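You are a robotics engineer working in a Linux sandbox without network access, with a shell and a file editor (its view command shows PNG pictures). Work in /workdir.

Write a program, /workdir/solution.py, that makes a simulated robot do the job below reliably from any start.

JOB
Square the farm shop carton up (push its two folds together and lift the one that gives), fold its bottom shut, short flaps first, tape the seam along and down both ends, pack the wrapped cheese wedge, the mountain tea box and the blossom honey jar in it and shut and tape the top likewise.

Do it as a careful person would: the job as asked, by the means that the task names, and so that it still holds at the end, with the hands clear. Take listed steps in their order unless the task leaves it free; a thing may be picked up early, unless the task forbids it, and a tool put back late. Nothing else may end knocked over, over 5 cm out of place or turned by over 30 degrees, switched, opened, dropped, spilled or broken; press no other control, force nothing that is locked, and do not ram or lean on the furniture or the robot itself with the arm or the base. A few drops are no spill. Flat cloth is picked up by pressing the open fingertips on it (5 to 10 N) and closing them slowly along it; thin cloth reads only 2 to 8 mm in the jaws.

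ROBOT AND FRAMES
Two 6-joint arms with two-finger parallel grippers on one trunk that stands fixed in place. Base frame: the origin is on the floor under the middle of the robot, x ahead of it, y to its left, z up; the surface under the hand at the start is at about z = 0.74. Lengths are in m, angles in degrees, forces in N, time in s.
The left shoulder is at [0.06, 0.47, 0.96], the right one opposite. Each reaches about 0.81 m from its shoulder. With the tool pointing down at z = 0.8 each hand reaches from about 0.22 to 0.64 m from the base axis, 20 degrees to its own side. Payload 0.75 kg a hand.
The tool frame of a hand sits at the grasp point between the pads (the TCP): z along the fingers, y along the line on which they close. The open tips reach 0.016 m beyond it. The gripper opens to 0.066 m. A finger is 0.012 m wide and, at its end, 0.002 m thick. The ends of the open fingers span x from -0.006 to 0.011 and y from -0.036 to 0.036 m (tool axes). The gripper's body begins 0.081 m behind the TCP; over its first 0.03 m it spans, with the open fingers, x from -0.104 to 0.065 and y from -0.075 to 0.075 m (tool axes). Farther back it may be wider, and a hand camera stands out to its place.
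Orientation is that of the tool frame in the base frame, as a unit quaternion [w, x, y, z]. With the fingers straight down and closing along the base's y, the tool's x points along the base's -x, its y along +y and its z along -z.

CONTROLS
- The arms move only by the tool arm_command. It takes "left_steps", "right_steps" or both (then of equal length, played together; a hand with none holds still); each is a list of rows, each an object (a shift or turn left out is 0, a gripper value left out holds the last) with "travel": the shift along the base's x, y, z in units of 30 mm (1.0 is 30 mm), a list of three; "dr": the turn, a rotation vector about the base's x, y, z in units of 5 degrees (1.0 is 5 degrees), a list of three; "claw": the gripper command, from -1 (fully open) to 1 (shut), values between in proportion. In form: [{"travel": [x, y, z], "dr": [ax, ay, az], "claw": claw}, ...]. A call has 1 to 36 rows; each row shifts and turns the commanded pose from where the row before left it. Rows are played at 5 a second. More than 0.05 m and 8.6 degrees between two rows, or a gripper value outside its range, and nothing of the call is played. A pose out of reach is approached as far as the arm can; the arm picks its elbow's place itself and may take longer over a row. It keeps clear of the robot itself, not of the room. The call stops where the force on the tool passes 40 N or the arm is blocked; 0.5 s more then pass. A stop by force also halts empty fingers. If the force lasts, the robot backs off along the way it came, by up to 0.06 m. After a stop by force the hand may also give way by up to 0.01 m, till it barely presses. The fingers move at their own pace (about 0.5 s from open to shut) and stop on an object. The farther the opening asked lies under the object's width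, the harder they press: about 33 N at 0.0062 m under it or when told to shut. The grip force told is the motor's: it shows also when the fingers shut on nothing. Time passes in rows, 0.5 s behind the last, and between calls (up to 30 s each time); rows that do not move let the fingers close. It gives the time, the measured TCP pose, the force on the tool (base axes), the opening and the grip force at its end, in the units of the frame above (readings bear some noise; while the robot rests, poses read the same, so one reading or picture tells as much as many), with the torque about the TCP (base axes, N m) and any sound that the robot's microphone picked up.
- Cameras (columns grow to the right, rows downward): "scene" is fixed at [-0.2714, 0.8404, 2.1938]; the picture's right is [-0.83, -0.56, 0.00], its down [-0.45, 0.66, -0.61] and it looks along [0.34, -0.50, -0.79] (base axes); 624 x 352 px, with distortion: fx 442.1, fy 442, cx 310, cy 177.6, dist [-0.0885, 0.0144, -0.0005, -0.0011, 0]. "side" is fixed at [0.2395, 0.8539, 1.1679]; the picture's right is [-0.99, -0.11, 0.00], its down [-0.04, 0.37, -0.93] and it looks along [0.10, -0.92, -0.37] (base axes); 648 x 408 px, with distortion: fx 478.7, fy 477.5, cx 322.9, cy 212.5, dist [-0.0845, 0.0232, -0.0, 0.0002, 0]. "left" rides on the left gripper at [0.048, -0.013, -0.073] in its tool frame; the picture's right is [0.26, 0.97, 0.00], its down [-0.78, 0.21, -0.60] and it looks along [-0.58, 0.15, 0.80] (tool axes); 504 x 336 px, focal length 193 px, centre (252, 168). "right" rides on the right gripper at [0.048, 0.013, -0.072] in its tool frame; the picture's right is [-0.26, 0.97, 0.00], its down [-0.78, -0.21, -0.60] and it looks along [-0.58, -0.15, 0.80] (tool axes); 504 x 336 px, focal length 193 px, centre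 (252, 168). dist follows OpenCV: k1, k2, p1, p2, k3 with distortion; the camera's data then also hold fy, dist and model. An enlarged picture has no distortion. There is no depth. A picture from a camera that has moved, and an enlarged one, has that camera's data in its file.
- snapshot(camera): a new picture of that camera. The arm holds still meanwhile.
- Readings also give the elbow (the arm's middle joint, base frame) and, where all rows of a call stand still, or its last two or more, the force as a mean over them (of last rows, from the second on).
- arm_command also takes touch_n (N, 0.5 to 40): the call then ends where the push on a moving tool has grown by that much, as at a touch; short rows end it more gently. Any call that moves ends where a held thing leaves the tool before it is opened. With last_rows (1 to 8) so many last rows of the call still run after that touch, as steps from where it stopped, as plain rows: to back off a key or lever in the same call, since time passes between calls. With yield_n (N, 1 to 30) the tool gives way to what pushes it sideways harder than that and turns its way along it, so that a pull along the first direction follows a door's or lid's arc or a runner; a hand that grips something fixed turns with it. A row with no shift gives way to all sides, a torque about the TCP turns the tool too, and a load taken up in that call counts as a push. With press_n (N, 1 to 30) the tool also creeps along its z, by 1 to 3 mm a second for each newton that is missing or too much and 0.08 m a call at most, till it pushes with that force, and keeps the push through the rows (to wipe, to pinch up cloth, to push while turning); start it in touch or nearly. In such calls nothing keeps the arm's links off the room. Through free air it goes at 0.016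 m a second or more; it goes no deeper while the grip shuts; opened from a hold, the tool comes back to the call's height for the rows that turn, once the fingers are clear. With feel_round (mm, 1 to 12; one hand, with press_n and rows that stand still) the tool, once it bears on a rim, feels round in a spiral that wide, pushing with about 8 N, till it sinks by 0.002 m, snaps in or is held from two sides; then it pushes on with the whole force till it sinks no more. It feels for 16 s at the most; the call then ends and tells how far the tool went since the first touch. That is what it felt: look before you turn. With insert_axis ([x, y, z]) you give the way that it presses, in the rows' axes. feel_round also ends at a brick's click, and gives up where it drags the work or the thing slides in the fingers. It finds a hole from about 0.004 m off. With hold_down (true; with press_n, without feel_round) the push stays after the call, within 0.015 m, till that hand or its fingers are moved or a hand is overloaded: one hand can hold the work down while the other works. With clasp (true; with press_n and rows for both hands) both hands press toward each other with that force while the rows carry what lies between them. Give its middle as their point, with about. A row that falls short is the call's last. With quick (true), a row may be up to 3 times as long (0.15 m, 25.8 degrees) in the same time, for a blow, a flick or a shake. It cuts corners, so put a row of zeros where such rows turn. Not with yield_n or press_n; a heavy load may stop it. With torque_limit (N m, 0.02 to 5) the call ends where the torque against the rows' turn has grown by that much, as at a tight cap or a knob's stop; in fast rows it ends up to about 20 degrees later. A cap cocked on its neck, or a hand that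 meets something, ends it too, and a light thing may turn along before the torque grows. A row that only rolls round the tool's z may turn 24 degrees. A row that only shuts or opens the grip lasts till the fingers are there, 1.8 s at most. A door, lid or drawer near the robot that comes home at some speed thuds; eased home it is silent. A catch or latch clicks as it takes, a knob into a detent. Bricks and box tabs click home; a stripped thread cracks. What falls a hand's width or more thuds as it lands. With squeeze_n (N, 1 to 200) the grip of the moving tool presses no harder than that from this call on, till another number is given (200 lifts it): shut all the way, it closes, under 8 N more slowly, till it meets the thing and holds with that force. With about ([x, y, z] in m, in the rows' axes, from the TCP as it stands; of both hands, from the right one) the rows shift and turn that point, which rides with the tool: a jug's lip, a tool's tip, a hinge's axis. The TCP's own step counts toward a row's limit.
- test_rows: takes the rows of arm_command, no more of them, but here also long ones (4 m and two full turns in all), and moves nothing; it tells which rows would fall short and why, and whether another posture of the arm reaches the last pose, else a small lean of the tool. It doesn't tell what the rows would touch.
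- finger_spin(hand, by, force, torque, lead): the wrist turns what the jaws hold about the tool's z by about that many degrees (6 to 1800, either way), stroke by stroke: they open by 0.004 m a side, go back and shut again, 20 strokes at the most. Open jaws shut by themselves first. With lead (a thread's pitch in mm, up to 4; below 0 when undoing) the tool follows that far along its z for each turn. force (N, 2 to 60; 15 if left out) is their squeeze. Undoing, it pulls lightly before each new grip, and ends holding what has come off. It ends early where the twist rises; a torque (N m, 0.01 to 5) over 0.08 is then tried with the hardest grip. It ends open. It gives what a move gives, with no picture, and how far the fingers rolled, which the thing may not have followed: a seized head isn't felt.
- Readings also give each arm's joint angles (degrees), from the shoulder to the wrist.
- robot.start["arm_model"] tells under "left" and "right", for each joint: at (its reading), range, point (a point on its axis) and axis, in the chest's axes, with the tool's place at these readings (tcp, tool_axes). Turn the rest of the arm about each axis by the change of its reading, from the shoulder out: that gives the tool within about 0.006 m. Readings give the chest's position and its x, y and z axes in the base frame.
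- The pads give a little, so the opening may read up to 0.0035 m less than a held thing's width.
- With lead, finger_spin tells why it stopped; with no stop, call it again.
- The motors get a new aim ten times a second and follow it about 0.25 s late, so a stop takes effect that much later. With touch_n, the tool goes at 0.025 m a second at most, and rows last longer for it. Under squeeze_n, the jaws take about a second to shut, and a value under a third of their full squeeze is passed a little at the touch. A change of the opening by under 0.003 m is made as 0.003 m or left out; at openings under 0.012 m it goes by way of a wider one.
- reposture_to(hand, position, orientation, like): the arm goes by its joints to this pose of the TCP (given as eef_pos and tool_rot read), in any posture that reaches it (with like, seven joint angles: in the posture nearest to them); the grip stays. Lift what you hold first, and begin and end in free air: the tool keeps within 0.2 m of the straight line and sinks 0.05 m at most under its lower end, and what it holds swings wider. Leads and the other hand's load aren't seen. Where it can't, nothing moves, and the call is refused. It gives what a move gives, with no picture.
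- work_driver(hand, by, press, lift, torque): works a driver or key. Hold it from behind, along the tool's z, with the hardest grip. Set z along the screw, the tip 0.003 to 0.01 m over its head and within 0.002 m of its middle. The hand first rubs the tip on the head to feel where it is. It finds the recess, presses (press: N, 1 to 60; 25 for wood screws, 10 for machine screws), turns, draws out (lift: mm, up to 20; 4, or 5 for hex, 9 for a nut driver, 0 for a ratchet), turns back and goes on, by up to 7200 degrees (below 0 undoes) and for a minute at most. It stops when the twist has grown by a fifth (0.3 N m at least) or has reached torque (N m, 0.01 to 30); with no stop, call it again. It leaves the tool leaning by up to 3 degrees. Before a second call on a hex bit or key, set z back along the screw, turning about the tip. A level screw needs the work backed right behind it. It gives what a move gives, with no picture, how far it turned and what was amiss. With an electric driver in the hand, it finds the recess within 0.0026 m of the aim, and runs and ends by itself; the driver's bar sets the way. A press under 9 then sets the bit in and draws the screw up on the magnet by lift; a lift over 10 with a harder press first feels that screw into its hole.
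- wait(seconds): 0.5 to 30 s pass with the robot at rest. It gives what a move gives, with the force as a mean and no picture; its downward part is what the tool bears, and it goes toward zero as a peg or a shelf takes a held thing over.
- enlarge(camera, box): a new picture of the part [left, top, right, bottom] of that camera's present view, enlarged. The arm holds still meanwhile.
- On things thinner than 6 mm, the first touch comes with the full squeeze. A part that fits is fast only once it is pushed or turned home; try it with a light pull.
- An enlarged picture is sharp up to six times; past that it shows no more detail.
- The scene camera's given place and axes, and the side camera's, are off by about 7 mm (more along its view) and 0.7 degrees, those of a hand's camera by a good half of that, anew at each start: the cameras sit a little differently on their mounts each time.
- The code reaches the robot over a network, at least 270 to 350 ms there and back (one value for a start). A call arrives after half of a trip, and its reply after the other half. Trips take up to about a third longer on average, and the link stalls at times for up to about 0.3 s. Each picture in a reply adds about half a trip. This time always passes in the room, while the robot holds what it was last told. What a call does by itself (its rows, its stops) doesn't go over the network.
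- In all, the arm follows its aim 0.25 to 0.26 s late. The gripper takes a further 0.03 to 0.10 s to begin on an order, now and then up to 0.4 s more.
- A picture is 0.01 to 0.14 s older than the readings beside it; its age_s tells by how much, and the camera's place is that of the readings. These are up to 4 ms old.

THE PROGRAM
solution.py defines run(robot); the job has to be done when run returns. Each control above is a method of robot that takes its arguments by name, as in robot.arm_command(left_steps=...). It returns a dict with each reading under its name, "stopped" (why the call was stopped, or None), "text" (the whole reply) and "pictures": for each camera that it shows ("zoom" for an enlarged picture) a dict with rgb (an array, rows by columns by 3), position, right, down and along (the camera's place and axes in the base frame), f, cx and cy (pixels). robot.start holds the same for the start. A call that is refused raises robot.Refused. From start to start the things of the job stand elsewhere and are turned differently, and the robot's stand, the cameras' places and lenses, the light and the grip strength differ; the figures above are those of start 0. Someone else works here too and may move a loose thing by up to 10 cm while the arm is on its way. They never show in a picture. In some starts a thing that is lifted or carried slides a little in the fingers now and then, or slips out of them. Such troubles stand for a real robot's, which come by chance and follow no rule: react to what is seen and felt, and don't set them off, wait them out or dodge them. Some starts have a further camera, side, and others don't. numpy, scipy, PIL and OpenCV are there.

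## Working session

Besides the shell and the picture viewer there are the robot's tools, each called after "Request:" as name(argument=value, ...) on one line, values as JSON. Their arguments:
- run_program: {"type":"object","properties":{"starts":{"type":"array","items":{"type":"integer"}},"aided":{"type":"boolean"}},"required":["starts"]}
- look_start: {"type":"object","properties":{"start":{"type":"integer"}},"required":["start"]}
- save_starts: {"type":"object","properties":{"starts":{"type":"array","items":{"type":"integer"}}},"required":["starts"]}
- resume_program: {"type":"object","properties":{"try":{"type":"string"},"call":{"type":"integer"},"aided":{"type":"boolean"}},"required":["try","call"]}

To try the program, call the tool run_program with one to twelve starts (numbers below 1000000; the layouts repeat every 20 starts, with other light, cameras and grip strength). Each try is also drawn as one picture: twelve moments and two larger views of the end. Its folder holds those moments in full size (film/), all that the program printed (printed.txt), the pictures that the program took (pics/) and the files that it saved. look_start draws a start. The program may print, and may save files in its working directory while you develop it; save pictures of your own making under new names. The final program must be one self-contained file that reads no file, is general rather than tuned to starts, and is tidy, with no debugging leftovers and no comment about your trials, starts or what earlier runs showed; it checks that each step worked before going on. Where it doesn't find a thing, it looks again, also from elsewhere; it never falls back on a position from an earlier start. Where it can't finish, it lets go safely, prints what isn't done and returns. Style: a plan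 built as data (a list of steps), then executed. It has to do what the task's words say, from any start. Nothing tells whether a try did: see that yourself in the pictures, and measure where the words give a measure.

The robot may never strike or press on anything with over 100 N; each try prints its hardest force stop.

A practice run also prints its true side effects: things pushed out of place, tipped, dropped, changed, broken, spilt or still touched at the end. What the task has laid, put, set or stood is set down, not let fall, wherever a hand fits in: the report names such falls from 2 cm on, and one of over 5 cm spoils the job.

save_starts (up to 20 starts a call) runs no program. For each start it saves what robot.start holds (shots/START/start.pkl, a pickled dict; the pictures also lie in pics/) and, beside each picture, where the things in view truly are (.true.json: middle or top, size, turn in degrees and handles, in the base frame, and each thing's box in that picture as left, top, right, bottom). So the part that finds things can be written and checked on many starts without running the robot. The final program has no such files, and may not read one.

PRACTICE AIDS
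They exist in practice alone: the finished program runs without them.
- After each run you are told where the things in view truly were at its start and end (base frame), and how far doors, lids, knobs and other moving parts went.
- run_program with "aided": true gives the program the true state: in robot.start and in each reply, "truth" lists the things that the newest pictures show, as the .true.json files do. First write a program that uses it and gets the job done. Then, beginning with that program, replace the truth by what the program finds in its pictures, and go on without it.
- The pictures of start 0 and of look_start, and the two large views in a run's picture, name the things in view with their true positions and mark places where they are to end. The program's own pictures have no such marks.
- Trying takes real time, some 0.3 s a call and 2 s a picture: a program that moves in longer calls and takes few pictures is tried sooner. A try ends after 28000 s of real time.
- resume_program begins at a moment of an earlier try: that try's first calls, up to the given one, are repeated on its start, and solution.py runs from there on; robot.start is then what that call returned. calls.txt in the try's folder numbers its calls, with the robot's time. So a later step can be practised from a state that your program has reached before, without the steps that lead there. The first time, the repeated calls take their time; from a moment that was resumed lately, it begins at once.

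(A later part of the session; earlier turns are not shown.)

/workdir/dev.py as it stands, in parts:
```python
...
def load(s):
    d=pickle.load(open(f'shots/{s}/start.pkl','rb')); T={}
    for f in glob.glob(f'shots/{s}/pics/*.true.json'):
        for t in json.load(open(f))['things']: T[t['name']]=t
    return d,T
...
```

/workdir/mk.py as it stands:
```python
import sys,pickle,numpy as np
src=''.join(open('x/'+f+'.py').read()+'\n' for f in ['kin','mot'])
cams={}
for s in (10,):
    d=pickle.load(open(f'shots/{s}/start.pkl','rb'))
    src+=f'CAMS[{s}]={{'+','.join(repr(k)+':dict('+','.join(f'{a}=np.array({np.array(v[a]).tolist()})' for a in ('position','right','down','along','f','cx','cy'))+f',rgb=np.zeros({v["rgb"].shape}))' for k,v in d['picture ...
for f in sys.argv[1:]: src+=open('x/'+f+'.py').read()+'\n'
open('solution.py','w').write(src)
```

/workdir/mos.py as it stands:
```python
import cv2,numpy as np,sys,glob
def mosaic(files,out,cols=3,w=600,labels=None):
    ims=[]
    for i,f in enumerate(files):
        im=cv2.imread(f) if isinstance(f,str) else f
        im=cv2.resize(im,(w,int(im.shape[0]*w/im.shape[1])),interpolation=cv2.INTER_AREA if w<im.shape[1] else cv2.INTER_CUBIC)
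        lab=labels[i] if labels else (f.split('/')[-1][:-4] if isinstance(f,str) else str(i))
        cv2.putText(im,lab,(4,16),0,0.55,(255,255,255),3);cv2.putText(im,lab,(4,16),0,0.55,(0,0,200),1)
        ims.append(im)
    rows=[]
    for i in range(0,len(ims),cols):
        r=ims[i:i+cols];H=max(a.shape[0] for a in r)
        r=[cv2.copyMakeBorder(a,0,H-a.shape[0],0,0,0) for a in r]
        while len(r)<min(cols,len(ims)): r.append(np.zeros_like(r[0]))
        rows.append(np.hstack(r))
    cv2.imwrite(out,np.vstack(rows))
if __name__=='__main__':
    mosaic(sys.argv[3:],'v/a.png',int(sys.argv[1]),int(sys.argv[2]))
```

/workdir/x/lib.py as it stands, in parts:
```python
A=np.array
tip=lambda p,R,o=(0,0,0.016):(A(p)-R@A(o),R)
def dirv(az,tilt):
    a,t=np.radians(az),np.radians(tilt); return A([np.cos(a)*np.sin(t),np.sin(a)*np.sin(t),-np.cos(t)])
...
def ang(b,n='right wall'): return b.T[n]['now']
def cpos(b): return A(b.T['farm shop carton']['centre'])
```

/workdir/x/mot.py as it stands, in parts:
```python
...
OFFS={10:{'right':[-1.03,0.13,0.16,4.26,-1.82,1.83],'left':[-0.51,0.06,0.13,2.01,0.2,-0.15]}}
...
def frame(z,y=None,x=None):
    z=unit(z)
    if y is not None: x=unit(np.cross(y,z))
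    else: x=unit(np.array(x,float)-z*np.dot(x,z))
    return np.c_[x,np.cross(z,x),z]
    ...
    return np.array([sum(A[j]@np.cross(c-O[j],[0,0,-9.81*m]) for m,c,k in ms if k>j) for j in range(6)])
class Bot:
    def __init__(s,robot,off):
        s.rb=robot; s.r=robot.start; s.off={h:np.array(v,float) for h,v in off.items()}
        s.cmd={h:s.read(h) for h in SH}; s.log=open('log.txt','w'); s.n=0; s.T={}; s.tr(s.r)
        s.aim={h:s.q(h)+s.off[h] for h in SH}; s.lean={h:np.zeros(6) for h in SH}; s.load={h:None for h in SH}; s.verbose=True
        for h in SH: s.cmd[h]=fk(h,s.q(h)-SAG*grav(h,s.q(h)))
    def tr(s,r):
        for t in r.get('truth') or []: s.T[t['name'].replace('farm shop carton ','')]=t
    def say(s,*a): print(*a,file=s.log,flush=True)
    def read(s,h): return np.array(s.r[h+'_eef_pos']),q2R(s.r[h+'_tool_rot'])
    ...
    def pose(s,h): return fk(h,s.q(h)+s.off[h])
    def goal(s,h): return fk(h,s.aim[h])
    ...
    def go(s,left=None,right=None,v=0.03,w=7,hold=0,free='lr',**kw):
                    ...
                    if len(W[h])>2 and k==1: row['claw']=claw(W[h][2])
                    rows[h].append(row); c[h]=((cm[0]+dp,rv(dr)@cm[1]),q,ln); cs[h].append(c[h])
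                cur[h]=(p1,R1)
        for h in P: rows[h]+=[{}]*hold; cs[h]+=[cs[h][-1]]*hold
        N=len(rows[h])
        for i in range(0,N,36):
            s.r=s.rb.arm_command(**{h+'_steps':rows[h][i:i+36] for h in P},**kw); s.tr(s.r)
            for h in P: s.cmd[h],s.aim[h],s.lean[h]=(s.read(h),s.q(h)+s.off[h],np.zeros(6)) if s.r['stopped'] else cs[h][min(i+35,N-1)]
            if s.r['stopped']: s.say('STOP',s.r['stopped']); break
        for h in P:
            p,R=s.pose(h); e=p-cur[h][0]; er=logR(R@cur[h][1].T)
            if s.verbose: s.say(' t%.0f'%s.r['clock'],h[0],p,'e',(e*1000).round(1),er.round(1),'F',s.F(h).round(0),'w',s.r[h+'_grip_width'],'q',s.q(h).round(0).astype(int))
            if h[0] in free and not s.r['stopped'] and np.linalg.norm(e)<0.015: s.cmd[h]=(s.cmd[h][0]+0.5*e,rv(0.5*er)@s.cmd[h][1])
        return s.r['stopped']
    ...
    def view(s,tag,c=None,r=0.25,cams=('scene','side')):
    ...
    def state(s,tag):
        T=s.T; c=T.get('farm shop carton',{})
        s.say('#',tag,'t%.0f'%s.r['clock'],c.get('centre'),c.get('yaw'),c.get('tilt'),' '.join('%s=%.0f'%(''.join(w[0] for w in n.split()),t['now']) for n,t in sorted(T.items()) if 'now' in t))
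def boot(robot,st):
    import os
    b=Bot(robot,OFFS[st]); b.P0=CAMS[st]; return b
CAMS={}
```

View /workdir/v/a.png

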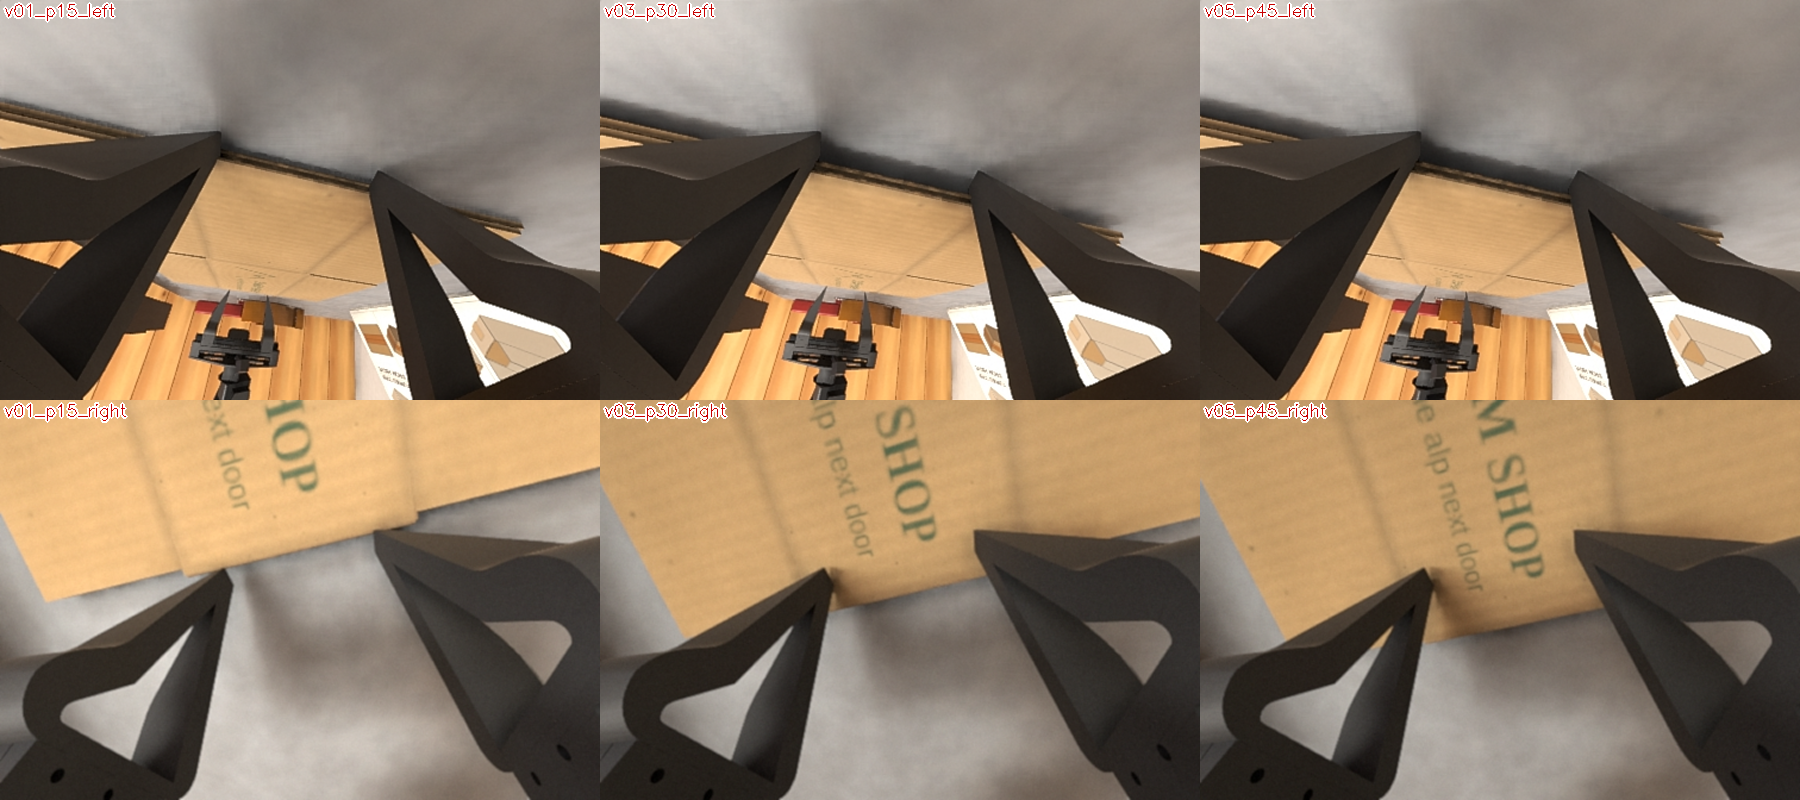

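```bash
cd /workdir; cat > x/e6.py <<'E'
def run(robot):
    b=boot(robot,10); x0=0.376; yr=-0.273
    RR=frame(dirv(90,23),x=[0,1,0]); o=(0.008,0,0.016)
    b.view('s',cams=('right',))
    for z in (0.746,0.743,0.740,0.737):
        b.go(right=tip([x0,yr-0.01,z],RR,o),v=0.003,hold=1,free='')
    b.go(right=tip([x0,yr-0.01,0.7445],RR,o),v=0.003,hold=1,free='r')
    for d in (0.015,0.03,0.045):
        b.go(right=tip([x0,yr+d,0.7445],RR,o),v=0.006,hold=1,free=''); b.view('p%d'%(d*1000),cams=('left','right')); b.say(ang(b))
        if ang(b)>4: break
    b.go(right=tip([x0,yr+d,0.765],RR,o),v=0.003,hold=1,free=''); b.view('l%d'%(d*1000),cams=('right','left')); b.say(ang(b))
    if ang(b)<4: return
    yh=cpos(b)[1]-0.11; x0=cpos(b)[0]
    for a in (20,35,50,70,90):
        r=0.13
        b.go(right=tip([x0,yh-r*np.cos(np.radians(a)),0.744+r*np.sin(np.radians(a))],RR,o),v=0.008,hold=1,free='')
        b.view('a%d'%a,cams=('right',))
    b.view('end',[0.375,0,0.8],cams=('scene','side'))
E
python3 mk.py lib e6
```

```text
(no output)
```

Request:
resume_program(try="runs/011_start10", call=32, aided=true)

```text
start 10: the program ran to its end; ended at 103 s after 30 calls; force stops 1, the hardest at 40 N; side effects: parcel right is still touched; parcel back is still touched; parcel left is still touched; picture: runs/012_start10/film.png
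truly, at the start (base frame, m): farm shop carton middle [0.375, -0.125, 0.742], turned -90.0 degrees; wrapped cheese wedge middle [0.377, 0.276, 0.76], turned -153.0 degrees; farm shop carton inside top [0.33, -0.125, 0.818], turned -90.0 degrees; mountain tea box middle [0.527, 0.107, 0.76], turned -171.0 degrees; blossom honey jar middle [0.384, 0.109, 0.771], turned -175.0 degrees; farm shop carton left bottom flap middle [0.29, -0.09, 0.748], turned to 0.0 degrees (shut 90.0, open 0.0); farm shop carton left wall middle [0.375, -0.09, 0.748], turned to 2.0 degrees (shut 90.0, open 0.0); farm shop carton front bottom flap middle [0.286, -0.125, 0.742], turned to 0.0 degrees (shut 90.0, open 0.0); farm shop carton left top flap middle [0.46, -0.09, 0.748], turned to 0.0 degrees (shut 90.0, open 0.0); farm shop carton front top flap middle [0.464, -0.125, 0.742], turned to 0.0 degrees (shut 90.0, open 0.0); farm shop carton back bottom flap middle [0.286, -0.275, 0.751], turned to 0.0 degrees (shut 90.0, open 0.0); farm shop carton back wall middle [0.375, -0.275, 0.751], turned to 178.0 degrees (shut 90.0, open 0.0); farm shop carton right bottom flap middle [0.29, -0.31, 0.744], turned to -0.0 degrees (shut 90.0, open 0.0); farm shop carton right wall middle [0.375, -0.31, 0.744], turned to 2.0 degrees (shut 90.0, open 0.0); farm shop carton back top flap middle [0.464, -0.275, 0.751], turned to 0.0 degrees (shut 90.0, open 0.0); farm shop carton right top flap middle [0.46, -0.31, 0.744], turned to -0.0 degrees (shut 90.0, open 0.0)
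truly, at the end (base frame, m): farm shop carton middle [0.396, 0.011, 0.743], turned -91.0 degrees; wrapped cheese wedge middle [0.441, 0.368, 0.76], turned 180.0 degrees; farm shop carton inside top [0.351, 0.011, 0.82], turned -91.0 degrees; mountain tea box middle [0.58, 0.296, 0.76], turned -171.0 degrees; blossom honey jar middle [0.3, 0.38, 0.771], turned -145.0 degrees; farm shop carton left wall middle [0.397, 0.098, 0.817], turned to 71.4 degrees (shut 90.0, open 0.0); farm shop carton right wall middle [0.395, -0.125, 0.814], turned to 71.4 degrees (shut 90.0, open 0.0); farm shop carton left bottom flap middle [0.312, 0.099, 0.817], turned to 0.0 degrees (shut 90.0, open 0.0); farm shop carton left top flap middle [0.482, 0.097, 0.817], turned to 0.0 degrees (shut 90.0, open 0.0); farm shop carton right top flap middle [0.48, -0.126, 0.814], turned to -0.0 degrees (shut 90.0, open 0.0); farm shop carton back wall middle [0.396, -0.038, 0.888], turned to 108.6 degrees (shut 90.0, open 0.0); farm shop carton back top flap middle [0.485, -0.039, 0.888], turned to 0.0 degrees (shut 90.0, open 0.0); farm shop carton right bottom flap middle [0.31, -0.124, 0.814], turned to -0.0 degrees (shut 90.0, open 0.0); farm shop carton front bottom flap middle [0.307, 0.012, 0.743], turned to 0.0 degrees (shut 90.0, open 0.0); farm shop carton front top flap middle [0.485, 0.01, 0.743], turned to 0.2 degrees (shut 90.0, open 0.0); farm shop carton back bottom flap middle [0.307, -0.037, 0.889], turned to 0.0 degrees (shut 90.0, open 0.0)
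truly, parts that move: farm shop carton left bottom flap turns from 90 (shut) to 0 (open) degrees: 0 at the start, 0 to 0 on the way, 0 at the end; farm shop carton left wall turns from 90 (shut) to 0 (open) degrees: 2 at the start, 2 to 71.4 on the way, 71.4 at the end; farm shop carton front bottom flap turns from 90 (shut) to 0 (open) degrees: 0 at the start, 0 to 0 on the way, 0 at the end; farm shop carton left top flap turns from 90 (shut) to 0 (open) degrees: 0 at the start, 0 to 0 on the way, 0 at the end; farm shop carton front top flap turns from 90 (shut) to 0 (open) degrees: 0 at the start, 0 to 0.2 on the way, 0.2 at the end; farm shop carton back bottom flap turns from 90 (shut) to 0 (open) degrees: 0 at the start, 0 to 0 on the way, 0 at the end; farm shop carton back wall turns from 90 (shut) to 0 (open) degrees: 178 at the start, 108.6 to 178 on the way, 108.6 at the end; farm shop carton right bottom flap turns from 90 (shut) to 0 (open) degrees: -0 at the start, -0 to -0 on the way, -0 at the end
```

```bash
cd /workdir; cut -c1-130 runs/012_start10/log.txt | tail -40; python3 mos.py 3 600 runs/012_start10/v0{3,4}_*.png runs/012_start10/*end*
```

```text
# s t71 [0.376, -0.013, 0.742] -90.0 0 bbf=0 btf=0 bw=178 fbf=0 ftf=0 lbf=0 ltf=0 lw=2 rbf=-0 rtf=-0 rw=2
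 t73 r [ 0.374 -0.298  0.754] e [-2.2 -1.7 -3.7] [-0.2  0.4  0.1] F [-6. -2.  4.] w 0.066 q [ 18  26 125  43  32  63]
 t74 r [ 0.375 -0.298  0.753] e [-1.2 -1.7 -1.1] [-0.2  0.4  0. ] F [-12.  -6.  16.] w 0.066 q [ 18  26 125  43  32  63]
 t75 r [ 0.375 -0.298  0.753] e [-1.  -1.8  1.8] [0.  0.5 0.1] F [-16.  -8.  25.] w 0.066 q [ 17  27 125  43  33  63]
STOP stopped in row 2 (right hand): the force on the tool passed its limit at 40 N (the readings are from after the stop); the com
 t76 r [ 0.375 -0.298  0.754] e [-0.9 -1.8  5. ] [0.3 0.5 0.1] F [-3. -0.  5.] w 0.0651 q [ 17  27 125  44  33  62]
 t78 r [ 0.375 -0.295  0.757] e [-0.8  1.8  0.8] [-0.4 -0.1  0.1] F [ 2.  0. -6.] w 0.066 q [ 18  26 125  42  32  64]
 t80 r [ 0.382 -0.276  0.756] e [ 5.7 -4.5  0.3] [ 0.1 -0.7 -0.5] F [-4. -6.  4.] w 0.066 q [ 21  27 123  43  31  66]
# p15 t80 [0.377, -0.006, 0.743] -90.0 1 bbf=0 btf=0 bw=178 fbf=0 ftf=0 lbf=0 ltf=0 lw=2 rbf=-0 rtf=-0 rw=2
2.0
 t82 r [ 0.385 -0.27   0.757] e [  9.4 -13.9   1. ] [-0.1 -0.9 -1.1] F [ -6. -10.   5.] w 0.066 q [ 22  27 122  43  31  69]
# p30 t82 [0.382, 0.0, 0.742] -91.0 0 bbf=0 btf=0 bw=178 fbf=0 ftf=0 lbf=0 ltf=0 lw=2 rbf=-0 rtf=-0 rw=2
2.0
 t85 r [ 0.392 -0.268  0.757] e [ 15.9 -26.5   1.4] [-0.5 -1.5 -1.2] F [ -8. -20.  12.] w 0.066 q [ 22  28 121  41  31  70]
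# p45 t85 [0.383, 0.003, 0.742] -91.0 0 bbf=0 btf=0 bw=178 fbf=0 ftf=0 lbf=0 ltf=0 lw=2 rbf=-0 rtf=-0 rw=2
2.0
 t88 r [ 0.39  -0.264  0.775] e [ 14.4 -22.   -1.6] [-0.7 -1.5 -0.7] F [  6. -10.  -8.] w 0.066 q [ 23  25 121  37  33  75]
# l45 t88 [0.386, 0.005, 0.742] -90.0 0 bbf=0 btf=0 bw=171 fbf=0 ftf=0 lbf=0 ltf=0 lw=9 rbf=-0 rtf=-0 rw=9
8.7
 t91 r [ 0.395 -0.26   0.798] e [  9.  -18.8  -2. ] [-0.8 -0.8 -0.5] F [ -1. -10.  -7.] w 0.066 q [ 23  22 118  32  37  81]
# a20 t91 [0.386, 0.005, 0.745] -90.0 1 bbf=0 btf=0 bw=165 fbf=0 ftf=0 lbf=0 ltf=0 lw=15 rbf=-0 rtf=-0 rw=15
 t93 r [ 0.398 -0.244  0.83 ] e [ 11.8 -19.2  -0.4] [-0.7 -1.2 -0.6] F [ -0. -12.  -3.] w 0.066 q [ 25  18 116  28  41  88]
# a35 t93 [0.386, 0.004, 0.742] -90.0 0 bbf=0 btf=0 bw=149 fbf=0 ftf=0 lbf=0 ltf=0 lw=31 rbf=-0 rtf=-0 rw=31
 t96 r [ 0.403 -0.222  0.86 ] e [ 16.9 -19.6   4.9] [-0.4 -1.7 -1.5] F [ -0. -11.   2.] w 0.0655 q [ 28  16 112  25  44  96]
# a50 t96 [0.387, 0.004, 0.743] -90.0 0 bbf=0 btf=0 bw=134 fbf=0 ftf=0 lbf=0 ltf=0 lw=46 rbf=-0 rtf=-0 rw=46
 t98 r [ 0.405 -0.175  0.891] e [ 19.1 -11.9  13.6] [ 1.  -2.2 -1.9] F [ -5. -14.  16.] w 0.0658 q [ 34  16 105  22  47 106]
# a70 t98 [0.387, 0.003, 0.743] -90.0 1 bbf=0 btf=0 bw=112 fbf=0 ftf=0 lbf=0 ltf=0 lw=68 rbf=-0 rtf=-0 rw=68
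 t101 r [ 0.421 -0.159  0.895] e [ 35.5 -40.2   9.5] [-0.9 -2.8 -1.8] F [ -9. -29.  18.] w 0.066 q [ 35  20  98  18  50 111]
# a90 t101 [0.396, 0.011, 0.743] -91.0 1 bbf=0 btf=0 bw=109 fbf=0 ftf=0 lbf=0 ltf=0 lw=71 rbf=-0 rtf=-0 rw=71
# end t101 [0.396, 0.011, 0.743] -91.0 1 bbf=0 btf=0 bw=109 fbf=0 ftf=0 lbf=0 ltf=0 lw=71 rbf=-0 rtf=-0 rw=71
```

View /workdir/v/a.png

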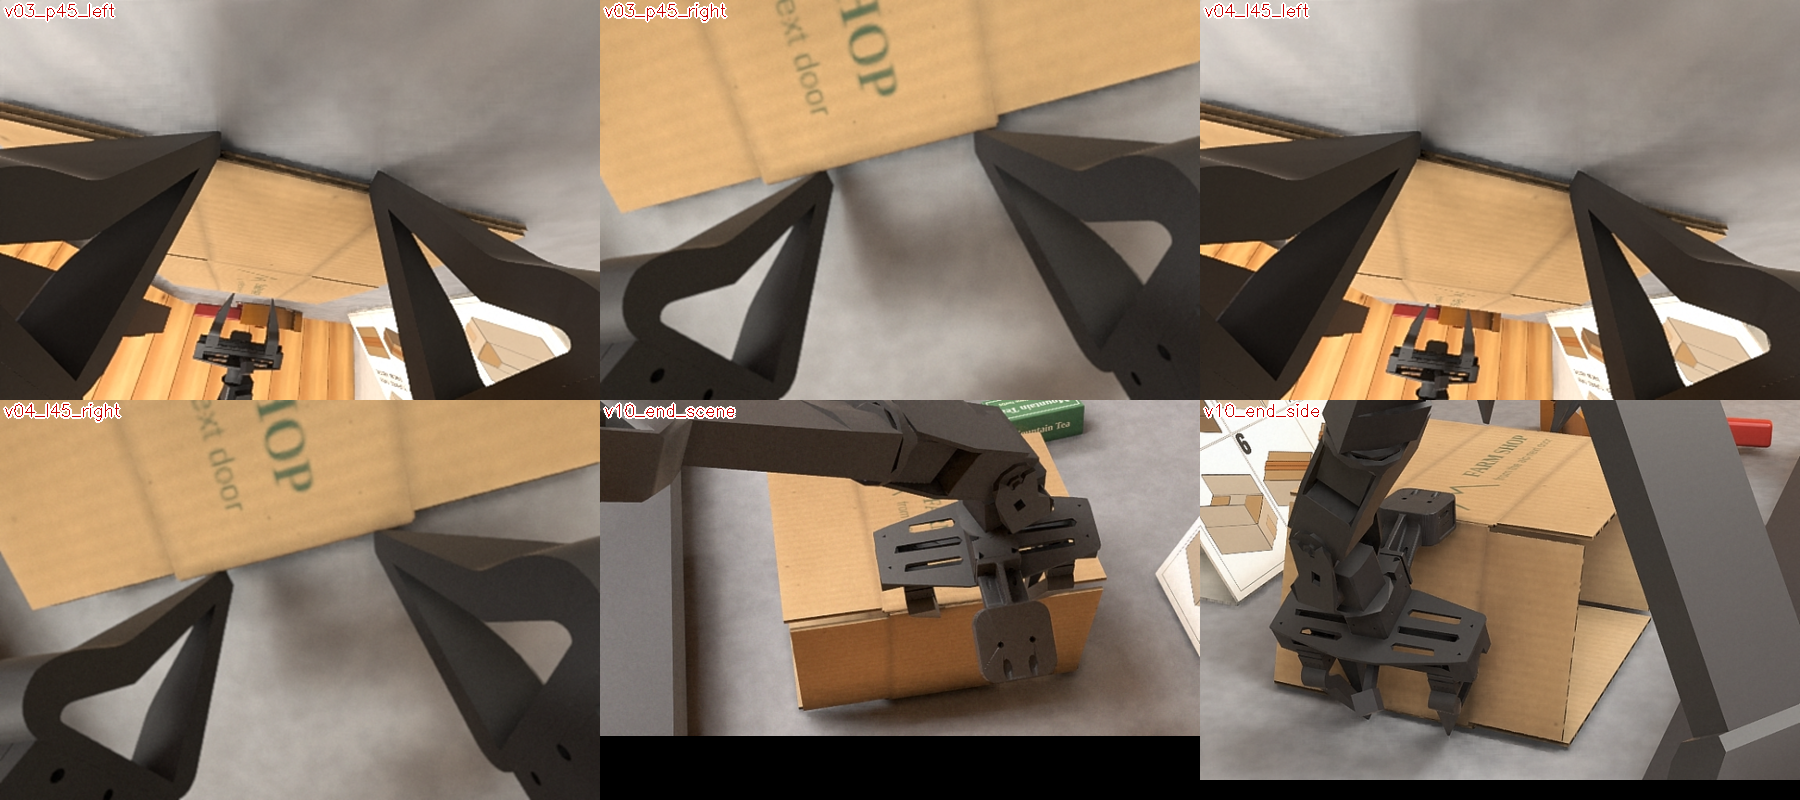

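```bash
cd /workdir
tail -22 runs/012_start10/calls.txt | tr '\n' ';'
cat > x/e6.py <<'E'
def arc(b,a,r=0.150):
    c=cpos(b); return [c[0],c[1]-0.11-r*np.cos(np.radians(a)),0.743+r*np.sin(np.radians(a))]
def run(robot):
    b=boot(robot,10); x0=0.386
    RR=frame(dirv(90,23),x=[0,1,0]); o=(0.008,0,0.016)
    b.view('s',cams=('right',))
    ol=(0.008,0,0.016); p,R=b.pose('left'); pt=p+R@A(ol); b.say(pt)
    p,R=b.pose('right')
    b.go(right=(p+[0,-0.06,0.0],R),v=0.005,hold=1,free=''); b.view('back',cams=('right',))
    b.r=robot.wait(seconds=3); b.tr(b.r); b.state('wait')
    if ang(b)<30: return
    # left hand: lean far back
    RL=frame(dirv(-90,60),x=[0,1,0])
    b.go(left=tip(pt+[0,0.01,0.01],b.pose('left')[1],ol)); b.go(left=tip(pt+[0,0.01,0.012],RL,ol)); b.go(left=tip(pt+[0,0.0,0.004],RL,ol),v=0.005)
    RR=frame(dirv(90,60),x=[0,1,0])
    for top in (90,105,120):
        a0=ang(b)-8
        b.go(right=tip(arc(b,a0,0.135),RR,o),v=0.01,free='')
        b.go(right=[tip(arc(b,a,0.135),RR,o) for a in np.linspace(a0,top,6)],v=0.01,hold=2,free=''); b.view('to%d'%top,cams=('side',))
        b.go(right=[tip(arc(b,a,0.135),RR,o) for a in np.linspace(top,top-45,6)],v=0.01,hold=2,free=''); b.view('back',cams=('side',))
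E
python3 mk.py lib e6
```

```text
41 80.5 s snapshot;42 82.2 s arm_command;43 82.5 s snapshot;44 83.0 s snapshot;45 84.7 s arm_command;46 85.0 s snapshot;47 85.5 s snapshot;48 88.0 s arm_command;49 88.3 s snapshot;50 88.8 s snapshot;51 90.8 s arm_command;52 91.1 s snapshot;53 93.2 s arm_command;54 93.5 s snapshot;55 95.7 s arm_command;56 96.0 s snapshot;57 98.4 s arm_command;58 98.7 s snapshot;59 101.1 s arm_command;60 101.4 s snapshot;61 101.8 s enlarge;62 102.3 s enlarge;
```

Request:
resume_program(try="runs/012_start10", call=58, aided=true)

```text
start 10: the program ran to its end; ended at 155 s after 23 calls; force stops 6, the hardest at 56 N; side effects: none; picture: runs/013_start10/film.png
truly, at the start (base frame, m): farm shop carton middle [0.375, -0.125, 0.742], turned -90.0 degrees; wrapped cheese wedge middle [0.377, 0.276, 0.76], turned -153.0 degrees; farm shop carton inside top [0.33, -0.125, 0.818], turned -90.0 degrees; mountain tea box middle [0.527, 0.107, 0.76], turned -171.0 degrees; blossom honey jar middle [0.384, 0.109, 0.771], turned -175.0 degrees; farm shop carton left bottom flap middle [0.29, -0.09, 0.748], turned to 0.0 degrees (shut 90.0, open 0.0); farm shop carton left wall middle [0.375, -0.09, 0.748], turned to 2.0 degrees (shut 90.0, open 0.0); farm shop carton front bottom flap middle [0.286, -0.125, 0.742], turned to 0.0 degrees (shut 90.0, open 0.0); farm shop carton left top flap middle [0.46, -0.09, 0.748], turned to 0.0 degrees (shut 90.0, open 0.0); farm shop carton front top flap middle [0.464, -0.125, 0.742], turned to 0.0 degrees (shut 90.0, open 0.0); farm shop carton back bottom flap middle [0.286, -0.275, 0.751], turned to 0.0 degrees (shut 90.0, open 0.0); farm shop carton back wall middle [0.375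, -0.275, 0.751], turned to 178.0 degrees (shut 90.0, open 0.0); farm shop carton right bottom flap middle [0.29, -0.31, 0.744], turned to -0.0 degrees (shut 90.0, open 0.0); farm shop carton right wall middle [0.375, -0.31, 0.744], turned to 2.0 degrees (shut 90.0, open 0.0); farm shop carton back top flap middle [0.464, -0.275, 0.751], turned to 0.0 degrees (shut 90.0, open 0.0); farm shop carton right top flap middle [0.46, -0.31, 0.744], turned to -0.0 degrees (shut 90.0, open 0.0)
truly, at the end (base frame, m): farm shop carton middle [0.376, 0.0, 0.742], turned -91.0 degrees; wrapped cheese wedge middle [0.441, 0.368, 0.76], turned 180.0 degrees; farm shop carton inside top [0.331, 0.001, 0.818], turned -91.0 degrees; mountain tea box middle [0.58, 0.296, 0.76], turned -171.0 degrees; blossom honey jar middle [0.3, 0.38, 0.771], turned -145.0 degrees; farm shop carton left wall middle [0.376, 0.037, 0.762], turned to 12.3 degrees (shut 90.0, open 0.0); farm shop carton back wall middle [0.374, -0.146, 0.778], turned to 167.7 degrees (shut 90.0, open 0.0); farm shop carton left top flap middle [0.461, 0.036, 0.762], turned to 0.0 degrees (shut 90.0, open 0.0); farm shop carton left bottom flap middle [0.292, 0.038, 0.762], turned to 0.0 degrees (shut 90.0, open 0.0); farm shop carton back bottom flap middle [0.285, -0.145, 0.778], turned to 0.0 degrees (shut 90.0, open 0.0); farm shop carton back top flap middle [0.463, -0.148, 0.778], turned to 0.0 degrees (shut 90.0, open 0.0); farm shop carton right bottom flap middle [0.288, -0.182, 0.758], turned to -0.0 degrees (shut 90.0, open 0.0); farm shop carton right top flap middle [0.458, -0.185, 0.758], turned to -0.0 degrees (shut 90.0, open 0.0); farm shop carton front top flap middle [0.465, -0.001, 0.742], turned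 to 0.5 degrees (shut 90.0, open 0.0); farm shop carton front bottom flap middle [0.287, 0.001, 0.742], turned to 0.1 degrees (shut 90.0, open 0.0); leaflet middle [0.729, -0.2, 0.873], turned -90.0 degrees
truly, parts that move: farm shop carton left bottom flap turns from 90 (shut) to 0 (open) degrees: 0 at the start, 0 to 0 on the way, 0 at the end; farm shop carton left wall turns from 90 (shut) to 0 (open) degrees: 2 at the start, 2 to 68.4 on the way, 12.3 at the end; farm shop carton front bottom flap turns from 90 (shut) to 0 (open) degrees: 0 at the start, 0 to 0.1 on the way, 0.1 at the end; farm shop carton left top flap turns from 90 (shut) to 0 (open) degrees: 0 at the start, 0 to 0 on the way, 0 at the end; farm shop carton front top flap turns from 90 (shut) to 0 (open) degrees: 0 at the start, 0 to 0.5 on the way, 0.5 at the end; farm shop carton back bottom flap turns from 90 (shut) to 0 (open) degrees: 0 at the start, 0 to 0 on the way, 0 at the end; farm shop carton back wall turns from 90 (shut) to 0 (open) degrees: 178 at the start, 111.6 to 178 on the way, 167.7 at the end; farm shop carton right bottom flap turns from 90 (shut) to 0 (open) degrees: -0 at the start, -0 to -0 on the way, -0 at the end
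```

```bash
cd /workdir; cut -c1-130 runs/013_start10/log.txt | tail -40; python3 mos.py 3 600 runs/013_start10/v*side.png
```

```text
# s t99 [0.387, 0.003, 0.743] -90.0 1 bbf=0 btf=0 bw=112 fbf=0 ftf=0 lbf=0 ltf=0 lw=68 rbf=-0 rtf=-0 rw=68
[0.384 0.126 0.74 ]
 t103 r [ 0.388 -0.225  0.874] e [-17.4  10.2 -17.6] [-1.7  2.4  2.1] F [ 8.  5. -5.] w 0.066 q [ 28  13 113  24  48  97]
# back t103 [0.378, -0.006, 0.747] -90.0 2 bbf=0 btf=0 bw=133 fbf=0 ftf=0 lbf=0 ltf=0 lw=47 rbf=-0 rtf=-0 rw=47
# wait t107 [0.378, -0.006, 0.747] -90.0 2 bbf=0 btf=0 bw=133 fbf=0 ftf=0 lbf=0 ltf=0 lw=47 rbf=-0 rtf=-0 rw=47
 t108 l [0.375 0.125 0.765] e [ -9.9 -10.5  -3.4] [-0.3  0.9  0.4] F [ 8. -5. -6.] w 0.066 q [-39  34 105 -41  31  81]
 t110 l [0.381 0.14  0.77 ] e [-3.8 -6.5  2.9] [-0.5  0.1 -0.2] F [ 3. -1.  3.] w 0.066 q [ -25   41  116 -104   53  155]
 t111 l [0.381 0.133 0.759] e [-3.1 -3.6  0. ] [-0.3  0.3 -0.2] F [-6.  4.  6.] w 0.066 q [ -26   43  114 -105   53  155]
STOP stopped in row 12 (right hand): the force on the tool passed its limit at 44 N (the readings are from after the stop); the co
 t115 r [ 0.36  -0.245  0.773] e [-15.4  14.5  -4.7] [-3.   0.4  2.3] F [-2. -2.  7.] w 0.066 q [ 12  36 127  82  58  19]
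 t121 r [ 0.377 -0.128  0.881] e [1.2 0.6 1.7] [-0.6 -0.6  0.2] F [-5. -4.  3.] w 0.066 q [ 29  22 118  85  51  45]
# to90 t121 [0.376, 0.0, 0.742] -91.0 0 bbf=0 btf=0 bw=167 fbf=0 ftf=0 lbf=0 ltf=0 lw=13 rbf=-0 rtf=-0 rw=13
 t126 r [ 0.375 -0.222  0.841] e [-1.2  1.5  1.6] [-0.6 -0.4  0.2] F [1. 1. 2.] w 0.066 q [ 15  25 126  81  59  31]
# back t126 [0.376, 0.0, 0.742] -91.0 0 bbf=0 btf=0 bw=167 fbf=0 ftf=0 lbf=0 ltf=0 lw=13 rbf=-0 rtf=-0 rw=13
STOP stopped in row 10 (right hand): the force on the tool passed its limit at 53 N (the readings are from after the stop); the co
 t129 r [ 0.382 -0.251  0.782] e [ 6.4 11.4 25.6] [ 0.9  0.7 -0.8] F [-1. -0. -1.] w 0.066 q [  9  37 124  83  62  21]
STOP stopped in row 4 (right hand): the force on the tool passed its limit at 46 N (the readings are from after the stop); the com
 t130 r [ 0.384 -0.252  0.783] e [   7.9 -158.6  -91.7] [ 1.   0.4 -1. ] F [-2. -0.  3.] w 0.066 q [  9  37 124  84  62  20]
# to105 t130 [0.376, 0.0, 0.747] -91.0 3 bbf=0 btf=0 bw=167 fbf=0 ftf=0 lbf=0 ltf=0 lw=13 rbf=-0 rtf=-0 rw=13
 t139 r [ 0.377 -0.195  0.863] e [1.3 0.2 2.1] [-0.2 -0.6 -0.2] F [0. 1. 3.] w 0.066 q [ 19  22 125  83  57  36]
# back t139 [0.376, 0.0, 0.742] -91.0 0 bbf=0 btf=0 bw=167 fbf=0 ftf=0 lbf=0 ltf=0 lw=13 rbf=-0 rtf=-0 rw=13
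STOP stopped in row 13 (right hand): the force on the tool passed its limit at 56 N (the readings are from after the stop); the co
 t143 r [ 0.382 -0.248  0.784] e [ 6.4 14.  28. ] [ 1.4  0.1 -0.9] F [ 3.  0. -1.] w 0.066 q [  9  37 124  84  62  19]
STOP stopped in row 5 (right hand): the force on the tool passed its limit at 44 N (the readings are from after the stop); the com
 t145 r [ 0.382 -0.248  0.784] e [   6.  -187.8  -77.4] [ 1.5  0.5 -0.6] F [-1.  0.  1.] w 0.066 q [  9  37 124  84  62  20]
# to120 t145 [0.376, 0.0, 0.745] -91.0 2 bbf=0 btf=0 bw=168 fbf=0 ftf=0 lbf=0 ltf=0 lw=12 rbf=-0 rtf=-0 rw=12
 t154 r [ 0.377 -0.164  0.876] e [ 1.4 -0.8  1.8] [-0.1 -0.6  0.2] F [ 5.  4. -5.] w 0.066 q [ 24  21 122  84  55  41]
# back t154 [0.376, 0.0, 0.742] -91.0 0 bbf=0 btf=0 bw=168 fbf=0 ftf=0 lbf=0 ltf=0 lw=12 rbf=-0 rtf=-0 rw=12
```

```bash
cd /workdir
python3 - <<'E'
s=open('x/mot.py').read()
s=s.replace("class Bot:\n","""class Count:
    def __init__(s,rb,n): s.rb=rb; s.n=n; s.start=rb.start; s.Refused=rb.Refused; s.hook=None
    def __getattr__(s,k):
        def f(**kw):
            if s.hook: s.hook()
            s.n+=1; return getattr(s.rb,k)(**kw)
        return f
RES=None
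class Bot:
    def keep(s):
        s.hist[s.rb.n]=dict(cmd=dict(s.cmd),aim=dict(s.aim),lean=dict(s.lean),T=dict(s.T),mem=dict(s.mem)); pickle.dump(s.hist,open('state.pkl','wb'))
""")
s=s.replace("b=Bot(robot,OFFS[st]); b.P0=CAMS[st]; return b","""b=Bot(Count(robot,0),OFFS[st]); b.P0=CAMS[st]; b.hist={}; b.mem={}; b.rb.hook=b.keep
    if RES:
        n,d=pickle.loads(RES); b.rb.n=n; b.__dict__.update(d); b.tr(robot.start)
    return b""")
s=s.replace("if s.verbose: s.say(' t%.0f'%s.r['clock']","if s.verbose: s.say(' c%d'%s.rb.n").replace("s.say('#',tag,'t%.0f'%s.r['clock']","s.say('#',tag,'c%d'%s.rb.n")
s=s.replace("s.say('STOP',s.r['stopped'])","s.say('STOP',s.r['stopped'][:90])")
s=s.replace("' '.join('%s=%.0f'%(''.join(w[0] for w in n.split()),t['now']) for n,t in sorted(T.items()) if 'now' in t)","' '.join('%s=%.0f'%(''.join(w[0] for w in n.split()),t['now']) for n,t in sorted(T.items()) if abs(t.get('now',0))>0.6 and n not in('back wall','left wall'))")
open('x/mot.py','w').write(s)
s=open('mk.py').read()
s=s.replace("for f in sys.argv[1:]: src+=open('x/'+f+'.py').read()+'\\n'","""import glob
for f in sys.argv[1:]:
    if f[0]=='@':
        r,n=f[1:].split(':'); h=pickle.load(open(glob.glob(f'runs/{int(r):03d}_*/state.pkl')[0],'rb')); n=int(n); src+='RES=%r\\n'%pickle.dumps((n,h[n if n in h else max(h)]))
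    else: src+=open('x/'+f+'.py').read()+'\\n'""")
open('mk.py','w').write(s)
E
cat > x/e6.py <<'E'
def arc(c,a,r=0.150,dz=0): return [c[0],c[1]-0.11-r*np.cos(np.radians(a)),0.743+dz+r*np.sin(np.radians(a))]
def run(robot):
    b=boot(robot,10); x0=0.376; yr=-0.273
    RR=frame(dirv(90,23),x=[0,1,0]); o=(0.008,0,0.016)
    b.view('s',cams=('right',))
    b.go(right=tip([x0,yr-0.01,0.7465],RR,o),v=0.003,hold=1,free='r')
    b.go(right=tip([x0,yr+0.04,0.7455],RR,o),v=0.008,hold=1,free='')
    b.go(right=tip([x0,yr+0.04,0.765],RR,o),v=0.004,hold=1,free=''); b.view('l',cams=('right',))
    if ang(b)<4: return
    c=cpos(b); c[0]=x0
    b.go(right=[tip(arc(c,a,0.132),RR,o) for a in (15,25,35)],v=0.008,free=''); b.view('35',cams=('right',))
    ol=(-0.003,0,0.016); p,R=b.goal('left'); pt=p+R@A(ol)
    b.go(right=[tip(arc(c,a,0.138),RR,o) for a in (45,55,65)],left=[tip(pt,frame(dirv(-90,t),x=[0,1,0]),ol) for t in (35,45,55)],v=0.008,free=''); b.view('65',cams=('right',))
    for top in (90,100,110,120):
        b.go(right=[tip(arc(c,a,0.142),RR,o) for a in np.linspace(ang(b),top,4)],v=0.008,hold=3,free=''); b.view('to%d'%top,cams=('side',))
        a0=ang(b)
        for k in range(1,4):
            b.go(right=tip(arc(c,a0-10*k,0.142),RR,o),v=0.008,hold=3,free=''); b.state('back')
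        if ang(b)<45: return
E
python3 mk.py lib e6
```

```text
(no output)
```

Request:
resume_program(try="runs/011_start10", call=32, aided=true)

```text
start 10: the program ran to its end; ended at 131 s after 29 calls; force stops 1, the hardest at 44 N; side effects: parcel back is still touched; parcel left bottom is still touched; picture: runs/014_start10/film.png
truly, at the start (base frame, m): farm shop carton middle [0.375, -0.125, 0.742], turned -90.0 degrees; wrapped cheese wedge middle [0.377, 0.276, 0.76], turned -153.0 degrees; farm shop carton inside top [0.33, -0.125, 0.818], turned -90.0 degrees; mountain tea box middle [0.527, 0.107, 0.76], turned -171.0 degrees; blossom honey jar middle [0.384, 0.109, 0.771], turned -175.0 degrees; farm shop carton left bottom flap middle [0.29, -0.09, 0.748], turned to 0.0 degrees (shut 90.0, open 0.0); farm shop carton left wall middle [0.375, -0.09, 0.748], turned to 2.0 degrees (shut 90.0, open 0.0); farm shop carton front bottom flap middle [0.286, -0.125, 0.742], turned to 0.0 degrees (shut 90.0, open 0.0); farm shop carton left top flap middle [0.46, -0.09, 0.748], turned to 0.0 degrees (shut 90.0, open 0.0); farm shop carton front top flap middle [0.464, -0.125, 0.742], turned to 0.0 degrees (shut 90.0, open 0.0); farm shop carton back bottom flap middle [0.286, -0.275, 0.751], turned to 0.0 degrees (shut 90.0, open 0.0); farm shop carton back wall middle [0.375, -0.275, 0.751], turned to 178.0 degrees (shut 90.0, open 0.0); farm shop carton right bottom flap middle [0.29, -0.31, 0.744], turned to -0.0 degrees (shut 90.0, open 0.0); farm shop carton right wall middle [0.375, -0.31, 0.744], turned to 2.0 degrees (shut 90.0, open 0.0); farm shop carton back top flap middle [0.464, -0.275, 0.751], turned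 to 0.0 degrees (shut 90.0, open 0.0); farm shop carton right top flap middle [0.46, -0.31, 0.744], turned to -0.0 degrees (shut 90.0, open 0.0)
truly, at the end (base frame, m): farm shop carton middle [0.376, -0.012, 0.756], turned -92.0 degrees; wrapped cheese wedge middle [0.441, 0.368, 0.76], turned 180.0 degrees; farm shop carton inside top [0.332, -0.001, 0.832], turned -92.0 degrees; mountain tea box middle [0.58, 0.296, 0.76], turned -171.0 degrees; blossom honey jar middle [0.3, 0.38, 0.771], turned -145.0 degrees; farm shop carton left wall middle [0.38, 0.133, 0.81], turned to 109.0 degrees (shut 90.0, open 0.0); farm shop carton right wall middle [0.374, -0.089, 0.84], turned to 109.0 degrees (shut 90.0, open 0.0); farm shop carton left top flap middle [0.465, 0.13, 0.81], turned to 0.0 degrees (shut 90.0, open 0.0); farm shop carton left bottom flap middle [0.295, 0.135, 0.81], turned to 0.3 degrees (shut 90.0, open 0.0); farm shop carton right bottom flap middle [0.289, -0.086, 0.84], turned to -0.0 degrees (shut 90.0, open 0.0); farm shop carton right top flap middle [0.459, -0.091, 0.84], turned to -0.0 degrees (shut 90.0, open 0.0); farm shop carton back wall middle [0.378, 0.056, 0.894], turned to 71.0 degrees (shut 90.0, open 0.0); farm shop carton front top flap middle [0.465, -0.014, 0.756], turned to 0.1 degrees (shut 90.0, open 0.0); farm shop carton front bottom flap middle [0.287, -0.009, 0.757], turned to 1.1 degrees (shut 90.0, open 0.0); farm shop carton back top flap middle [0.467, 0.053, 0.894], turned to 0.0 degrees (shut 90.0, open 0.0); farm shop carton back bottom flap middle [0.289, 0.058, 0.894], turned to 0.0 degrees (shut 90.0, open 0.0)
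truly, parts that move: farm shop carton left bottom flap turns from 90 (shut) to 0 (open) degrees: 0 at the start, 0 to 0.3 on the way, 0.3 at the end; farm shop carton left wall turns from 90 (shut) to 0 (open) degrees: 2 at the start, 2 to 117.3 on the way, 109 at the end; farm shop carton front bottom flap turns from 90 (shut) to 0 (open) degrees: 0 at the start, 0 to 1.3 on the way, 1.1 at the end; farm shop carton left top flap turns from 90 (shut) to 0 (open) degrees: 0 at the start, 0 to 0 on the way, 0 at the end; farm shop carton front top flap turns from 90 (shut) to 0 (open) degrees: 0 at the start, 0 to 0.1 on the way, 0.1 at the end; farm shop carton back bottom flap turns from 90 (shut) to 0 (open) degrees: 0 at the start, 0 to 0 on the way, 0 at the end; farm shop carton back wall turns from 90 (shut) to 0 (open) degrees: 178 at the start, 62.7 to 178 on the way, 71 at the end; farm shop carton right bottom flap turns from 90 (shut) to 0 (open) degrees: -0 at the start, -0 to -0 on the way, -0 at the end
```

```bash
cd /workdir; cut -c1-100 runs/014_start10/log.txt | tail -50; python3 mos.py 3 600 runs/014_start10/v*side.png
```

```text
# s c1 [0.376, -0.013, 0.742] -90.0 0 rw=2
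 c2 r [ 0.374 -0.299  0.754] e [-1.8 -2.2 -4.5] [-0.2  0.5  0. ] F [-6. -2.  5.] w 0.0658 q [ 18  26
 c3 r [ 0.39  -0.275  0.757] e [ 14.  -28.4  -0.6] [-0.6 -0.7 -1.7] F [ -8. -23.  18.] w 0.066 q [ 2
 c4 r [ 0.39  -0.273  0.772] e [ 14.2 -26.5  -4.7] [-1.1 -0.9 -1.5] F [  5. -14.  -8.] w 0.0657 q [ 
# l c5 [0.381, -0.004, 0.742] -91.0 0 rw=8
 c6 r [ 0.385 -0.256  0.825] e [  9.2 -19.8  -5.4] [-0.9 -0.2 -0.8] F [  0. -12.  -3.] w 0.066 q [ 2
# 35 c7 [0.382, -0.004, 0.743] -91.0 0 rw=30
STOP stopped in row 9 (left hand): the force on the tool passed its limit at 44 N (the readings
 c8 l [0.381 0.124 0.758] e [6.8 5.2 6.2] [10.4  0.2  0.7] F [-2.  3.  2.] w 0.0658 q [-32  38 112 -
 c8 r [ 0.388 -0.224  0.866] e [ 11.9 -38.2 -13.5] [-0.8 -0.4 -0.5] F [ 3. -2.  1.] w 0.066 q [ 29  
# 65 c9 [0.383, -0.001, 0.746] -91.0 1 rw=47
 c10 r [ 0.38  -0.127  0.903] e [3.8 0.7 6. ] [ 0.8 -0.8 -0.9] F [-4. -7.  5.] w 0.0657 q [ 41  17 1
# to90 c11 [0.384, -0.002, 0.746] -90.0 2 rw=90
 c12 r [ 0.379 -0.151  0.9  ] e [2.6 0.6 5.2] [ 0.7 -0.8 -1.1] F [7. 3. 5.] w 0.0658 q [ 38  15 105 
# back c12 [0.384, -0.002, 0.746] -90.0 2 fbf=1 rw=81
 c13 r [ 0.379 -0.177  0.892] e [ 2.9 -0.8  3.6] [ 0.9 -1.1 -0.5] F [6. 0. 5.] w 0.0658 q [ 35  13 1
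# back c13 [0.384, -0.001, 0.745] -90.0 1 fbf=1 rw=70
 c14 r [ 0.376 -0.2    0.88 ] e [ 0.4 -1.5  2.2] [ 0.6 -0.6 -0.3] F [6. 1. 1.] w 0.0658 q [ 32  13 1
# back c14 [0.384, -0.001, 0.745] -90.0 2 fbf=1 rw=60
 c15 r [ 0.383 -0.107  0.902] e [ 7.3 -4.3  7.3] [ 0.7 -0.1 -1.6] F [ -8. -14.  12.] w 0.066 q [ 42 
# to100 c16 [0.389, -0.001, 0.744] -92.0 1 fbf=1 rw=96
 c17 r [ 0.379 -0.136  0.901] e [2.9 0.8 5.2] [ 0.9 -0.6 -1.4] F [7. 3. 6.] w 0.0658 q [ 40  16 103 
# back c17 [0.387, 0.0, 0.743] -92.0 1 fbf=1 rw=84
 c18 r [ 0.378 -0.161  0.896] e [2.1 0.1 3.7] [ 0.6 -0.5 -1.5] F [7. 3. 3.] w 0.0658 q [ 37  14 107 
# back c18 [0.387, 0.0, 0.742] -92.0 1 fbf=1 rw=74
 c19 r [ 0.377 -0.187  0.886] e [ 1.5 -1.9  1.5] [ 0.6 -0.5 -1.4] F [7. 4. 1.] w 0.0657 q [ 34  13 1
# back c19 [0.387, 0.0, 0.743] -92.0 1 fbf=1 rw=64
 c20 r [ 0.382 -0.079  0.897] e [5.7 0.2 8.7] [ 1.1 -0.4 -1.3] F [ -6. -10.   9.] w 0.066 q [ 45  24
# to110 c21 [0.388, -0.001, 0.742] -92.0 0 fbf=1 rw=107
 c22 r [ 0.374 -0.11   0.892] e [-1.8  0.8 -3.6] [-0.1  0.2 -0.2] F [ 8.  7. -3.] w 0.066 q [ 43  20
# back c22 [0.383, -0.006, 0.756] -92.0 7 fbf=1 rw=98
 c23 r [ 0.375 -0.134  0.892] e [-1.5  1.8 -4.5] [-0.2  0.3 -0.3] F [ 9.  7. -2.] w 0.066 q [ 40  18
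# back c23 [0.383, -0.006, 0.758] -92.0 9 fbf=1 rw=96
 c24 r [ 0.373 -0.158  0.89 ] e [-2.5  2.2 -2.7] [-0.   0.1 -0.3] F [ 8.  6. -1.] w 0.066 q [ 38  15
# back c24 [0.384, -0.006, 0.758] -92.0 9 fbf=1 rw=96
 c25 r [ 0.386 -0.067  0.875] e [ 10.  -10.6  -2.6] [-0.4 -0.6 -0.9] F [ -7. -15.   4.] w 0.066 q [ 
# to120 c26 [0.383, -0.007, 0.742] -91.0 0 fbf=1 rw=117
 c27 r [ 0.376 -0.085  0.885] e [ 0.1  0.3 -5.2] [ 0.2 -0.1 -0.4] F [ 7.  8. -3.] w 0.066 q [ 45  24
# back c27 [0.376, -0.012, 0.751] -92.0 5 fbf=1 rw=112
 c28 r [ 0.375 -0.108  0.892] e [-1.   1.9 -3.6] [ 0.1 -0.2 -0.2] F [ 8.  7. -3.] w 0.066 q [ 43  20
# back c28 [0.376, -0.012, 0.754] -92.0 7 fbf=1 rw=110
 c29 r [ 0.375 -0.133  0.892] e [-1.2  0.9 -4.9] [ 0.2 -0.  -0.2] F [ 8.  6. -2.] w 0.066 q [ 40  18
# back c29 [0.376, -0.012, 0.756] -92.0 7 fbf=1 rw=109
```

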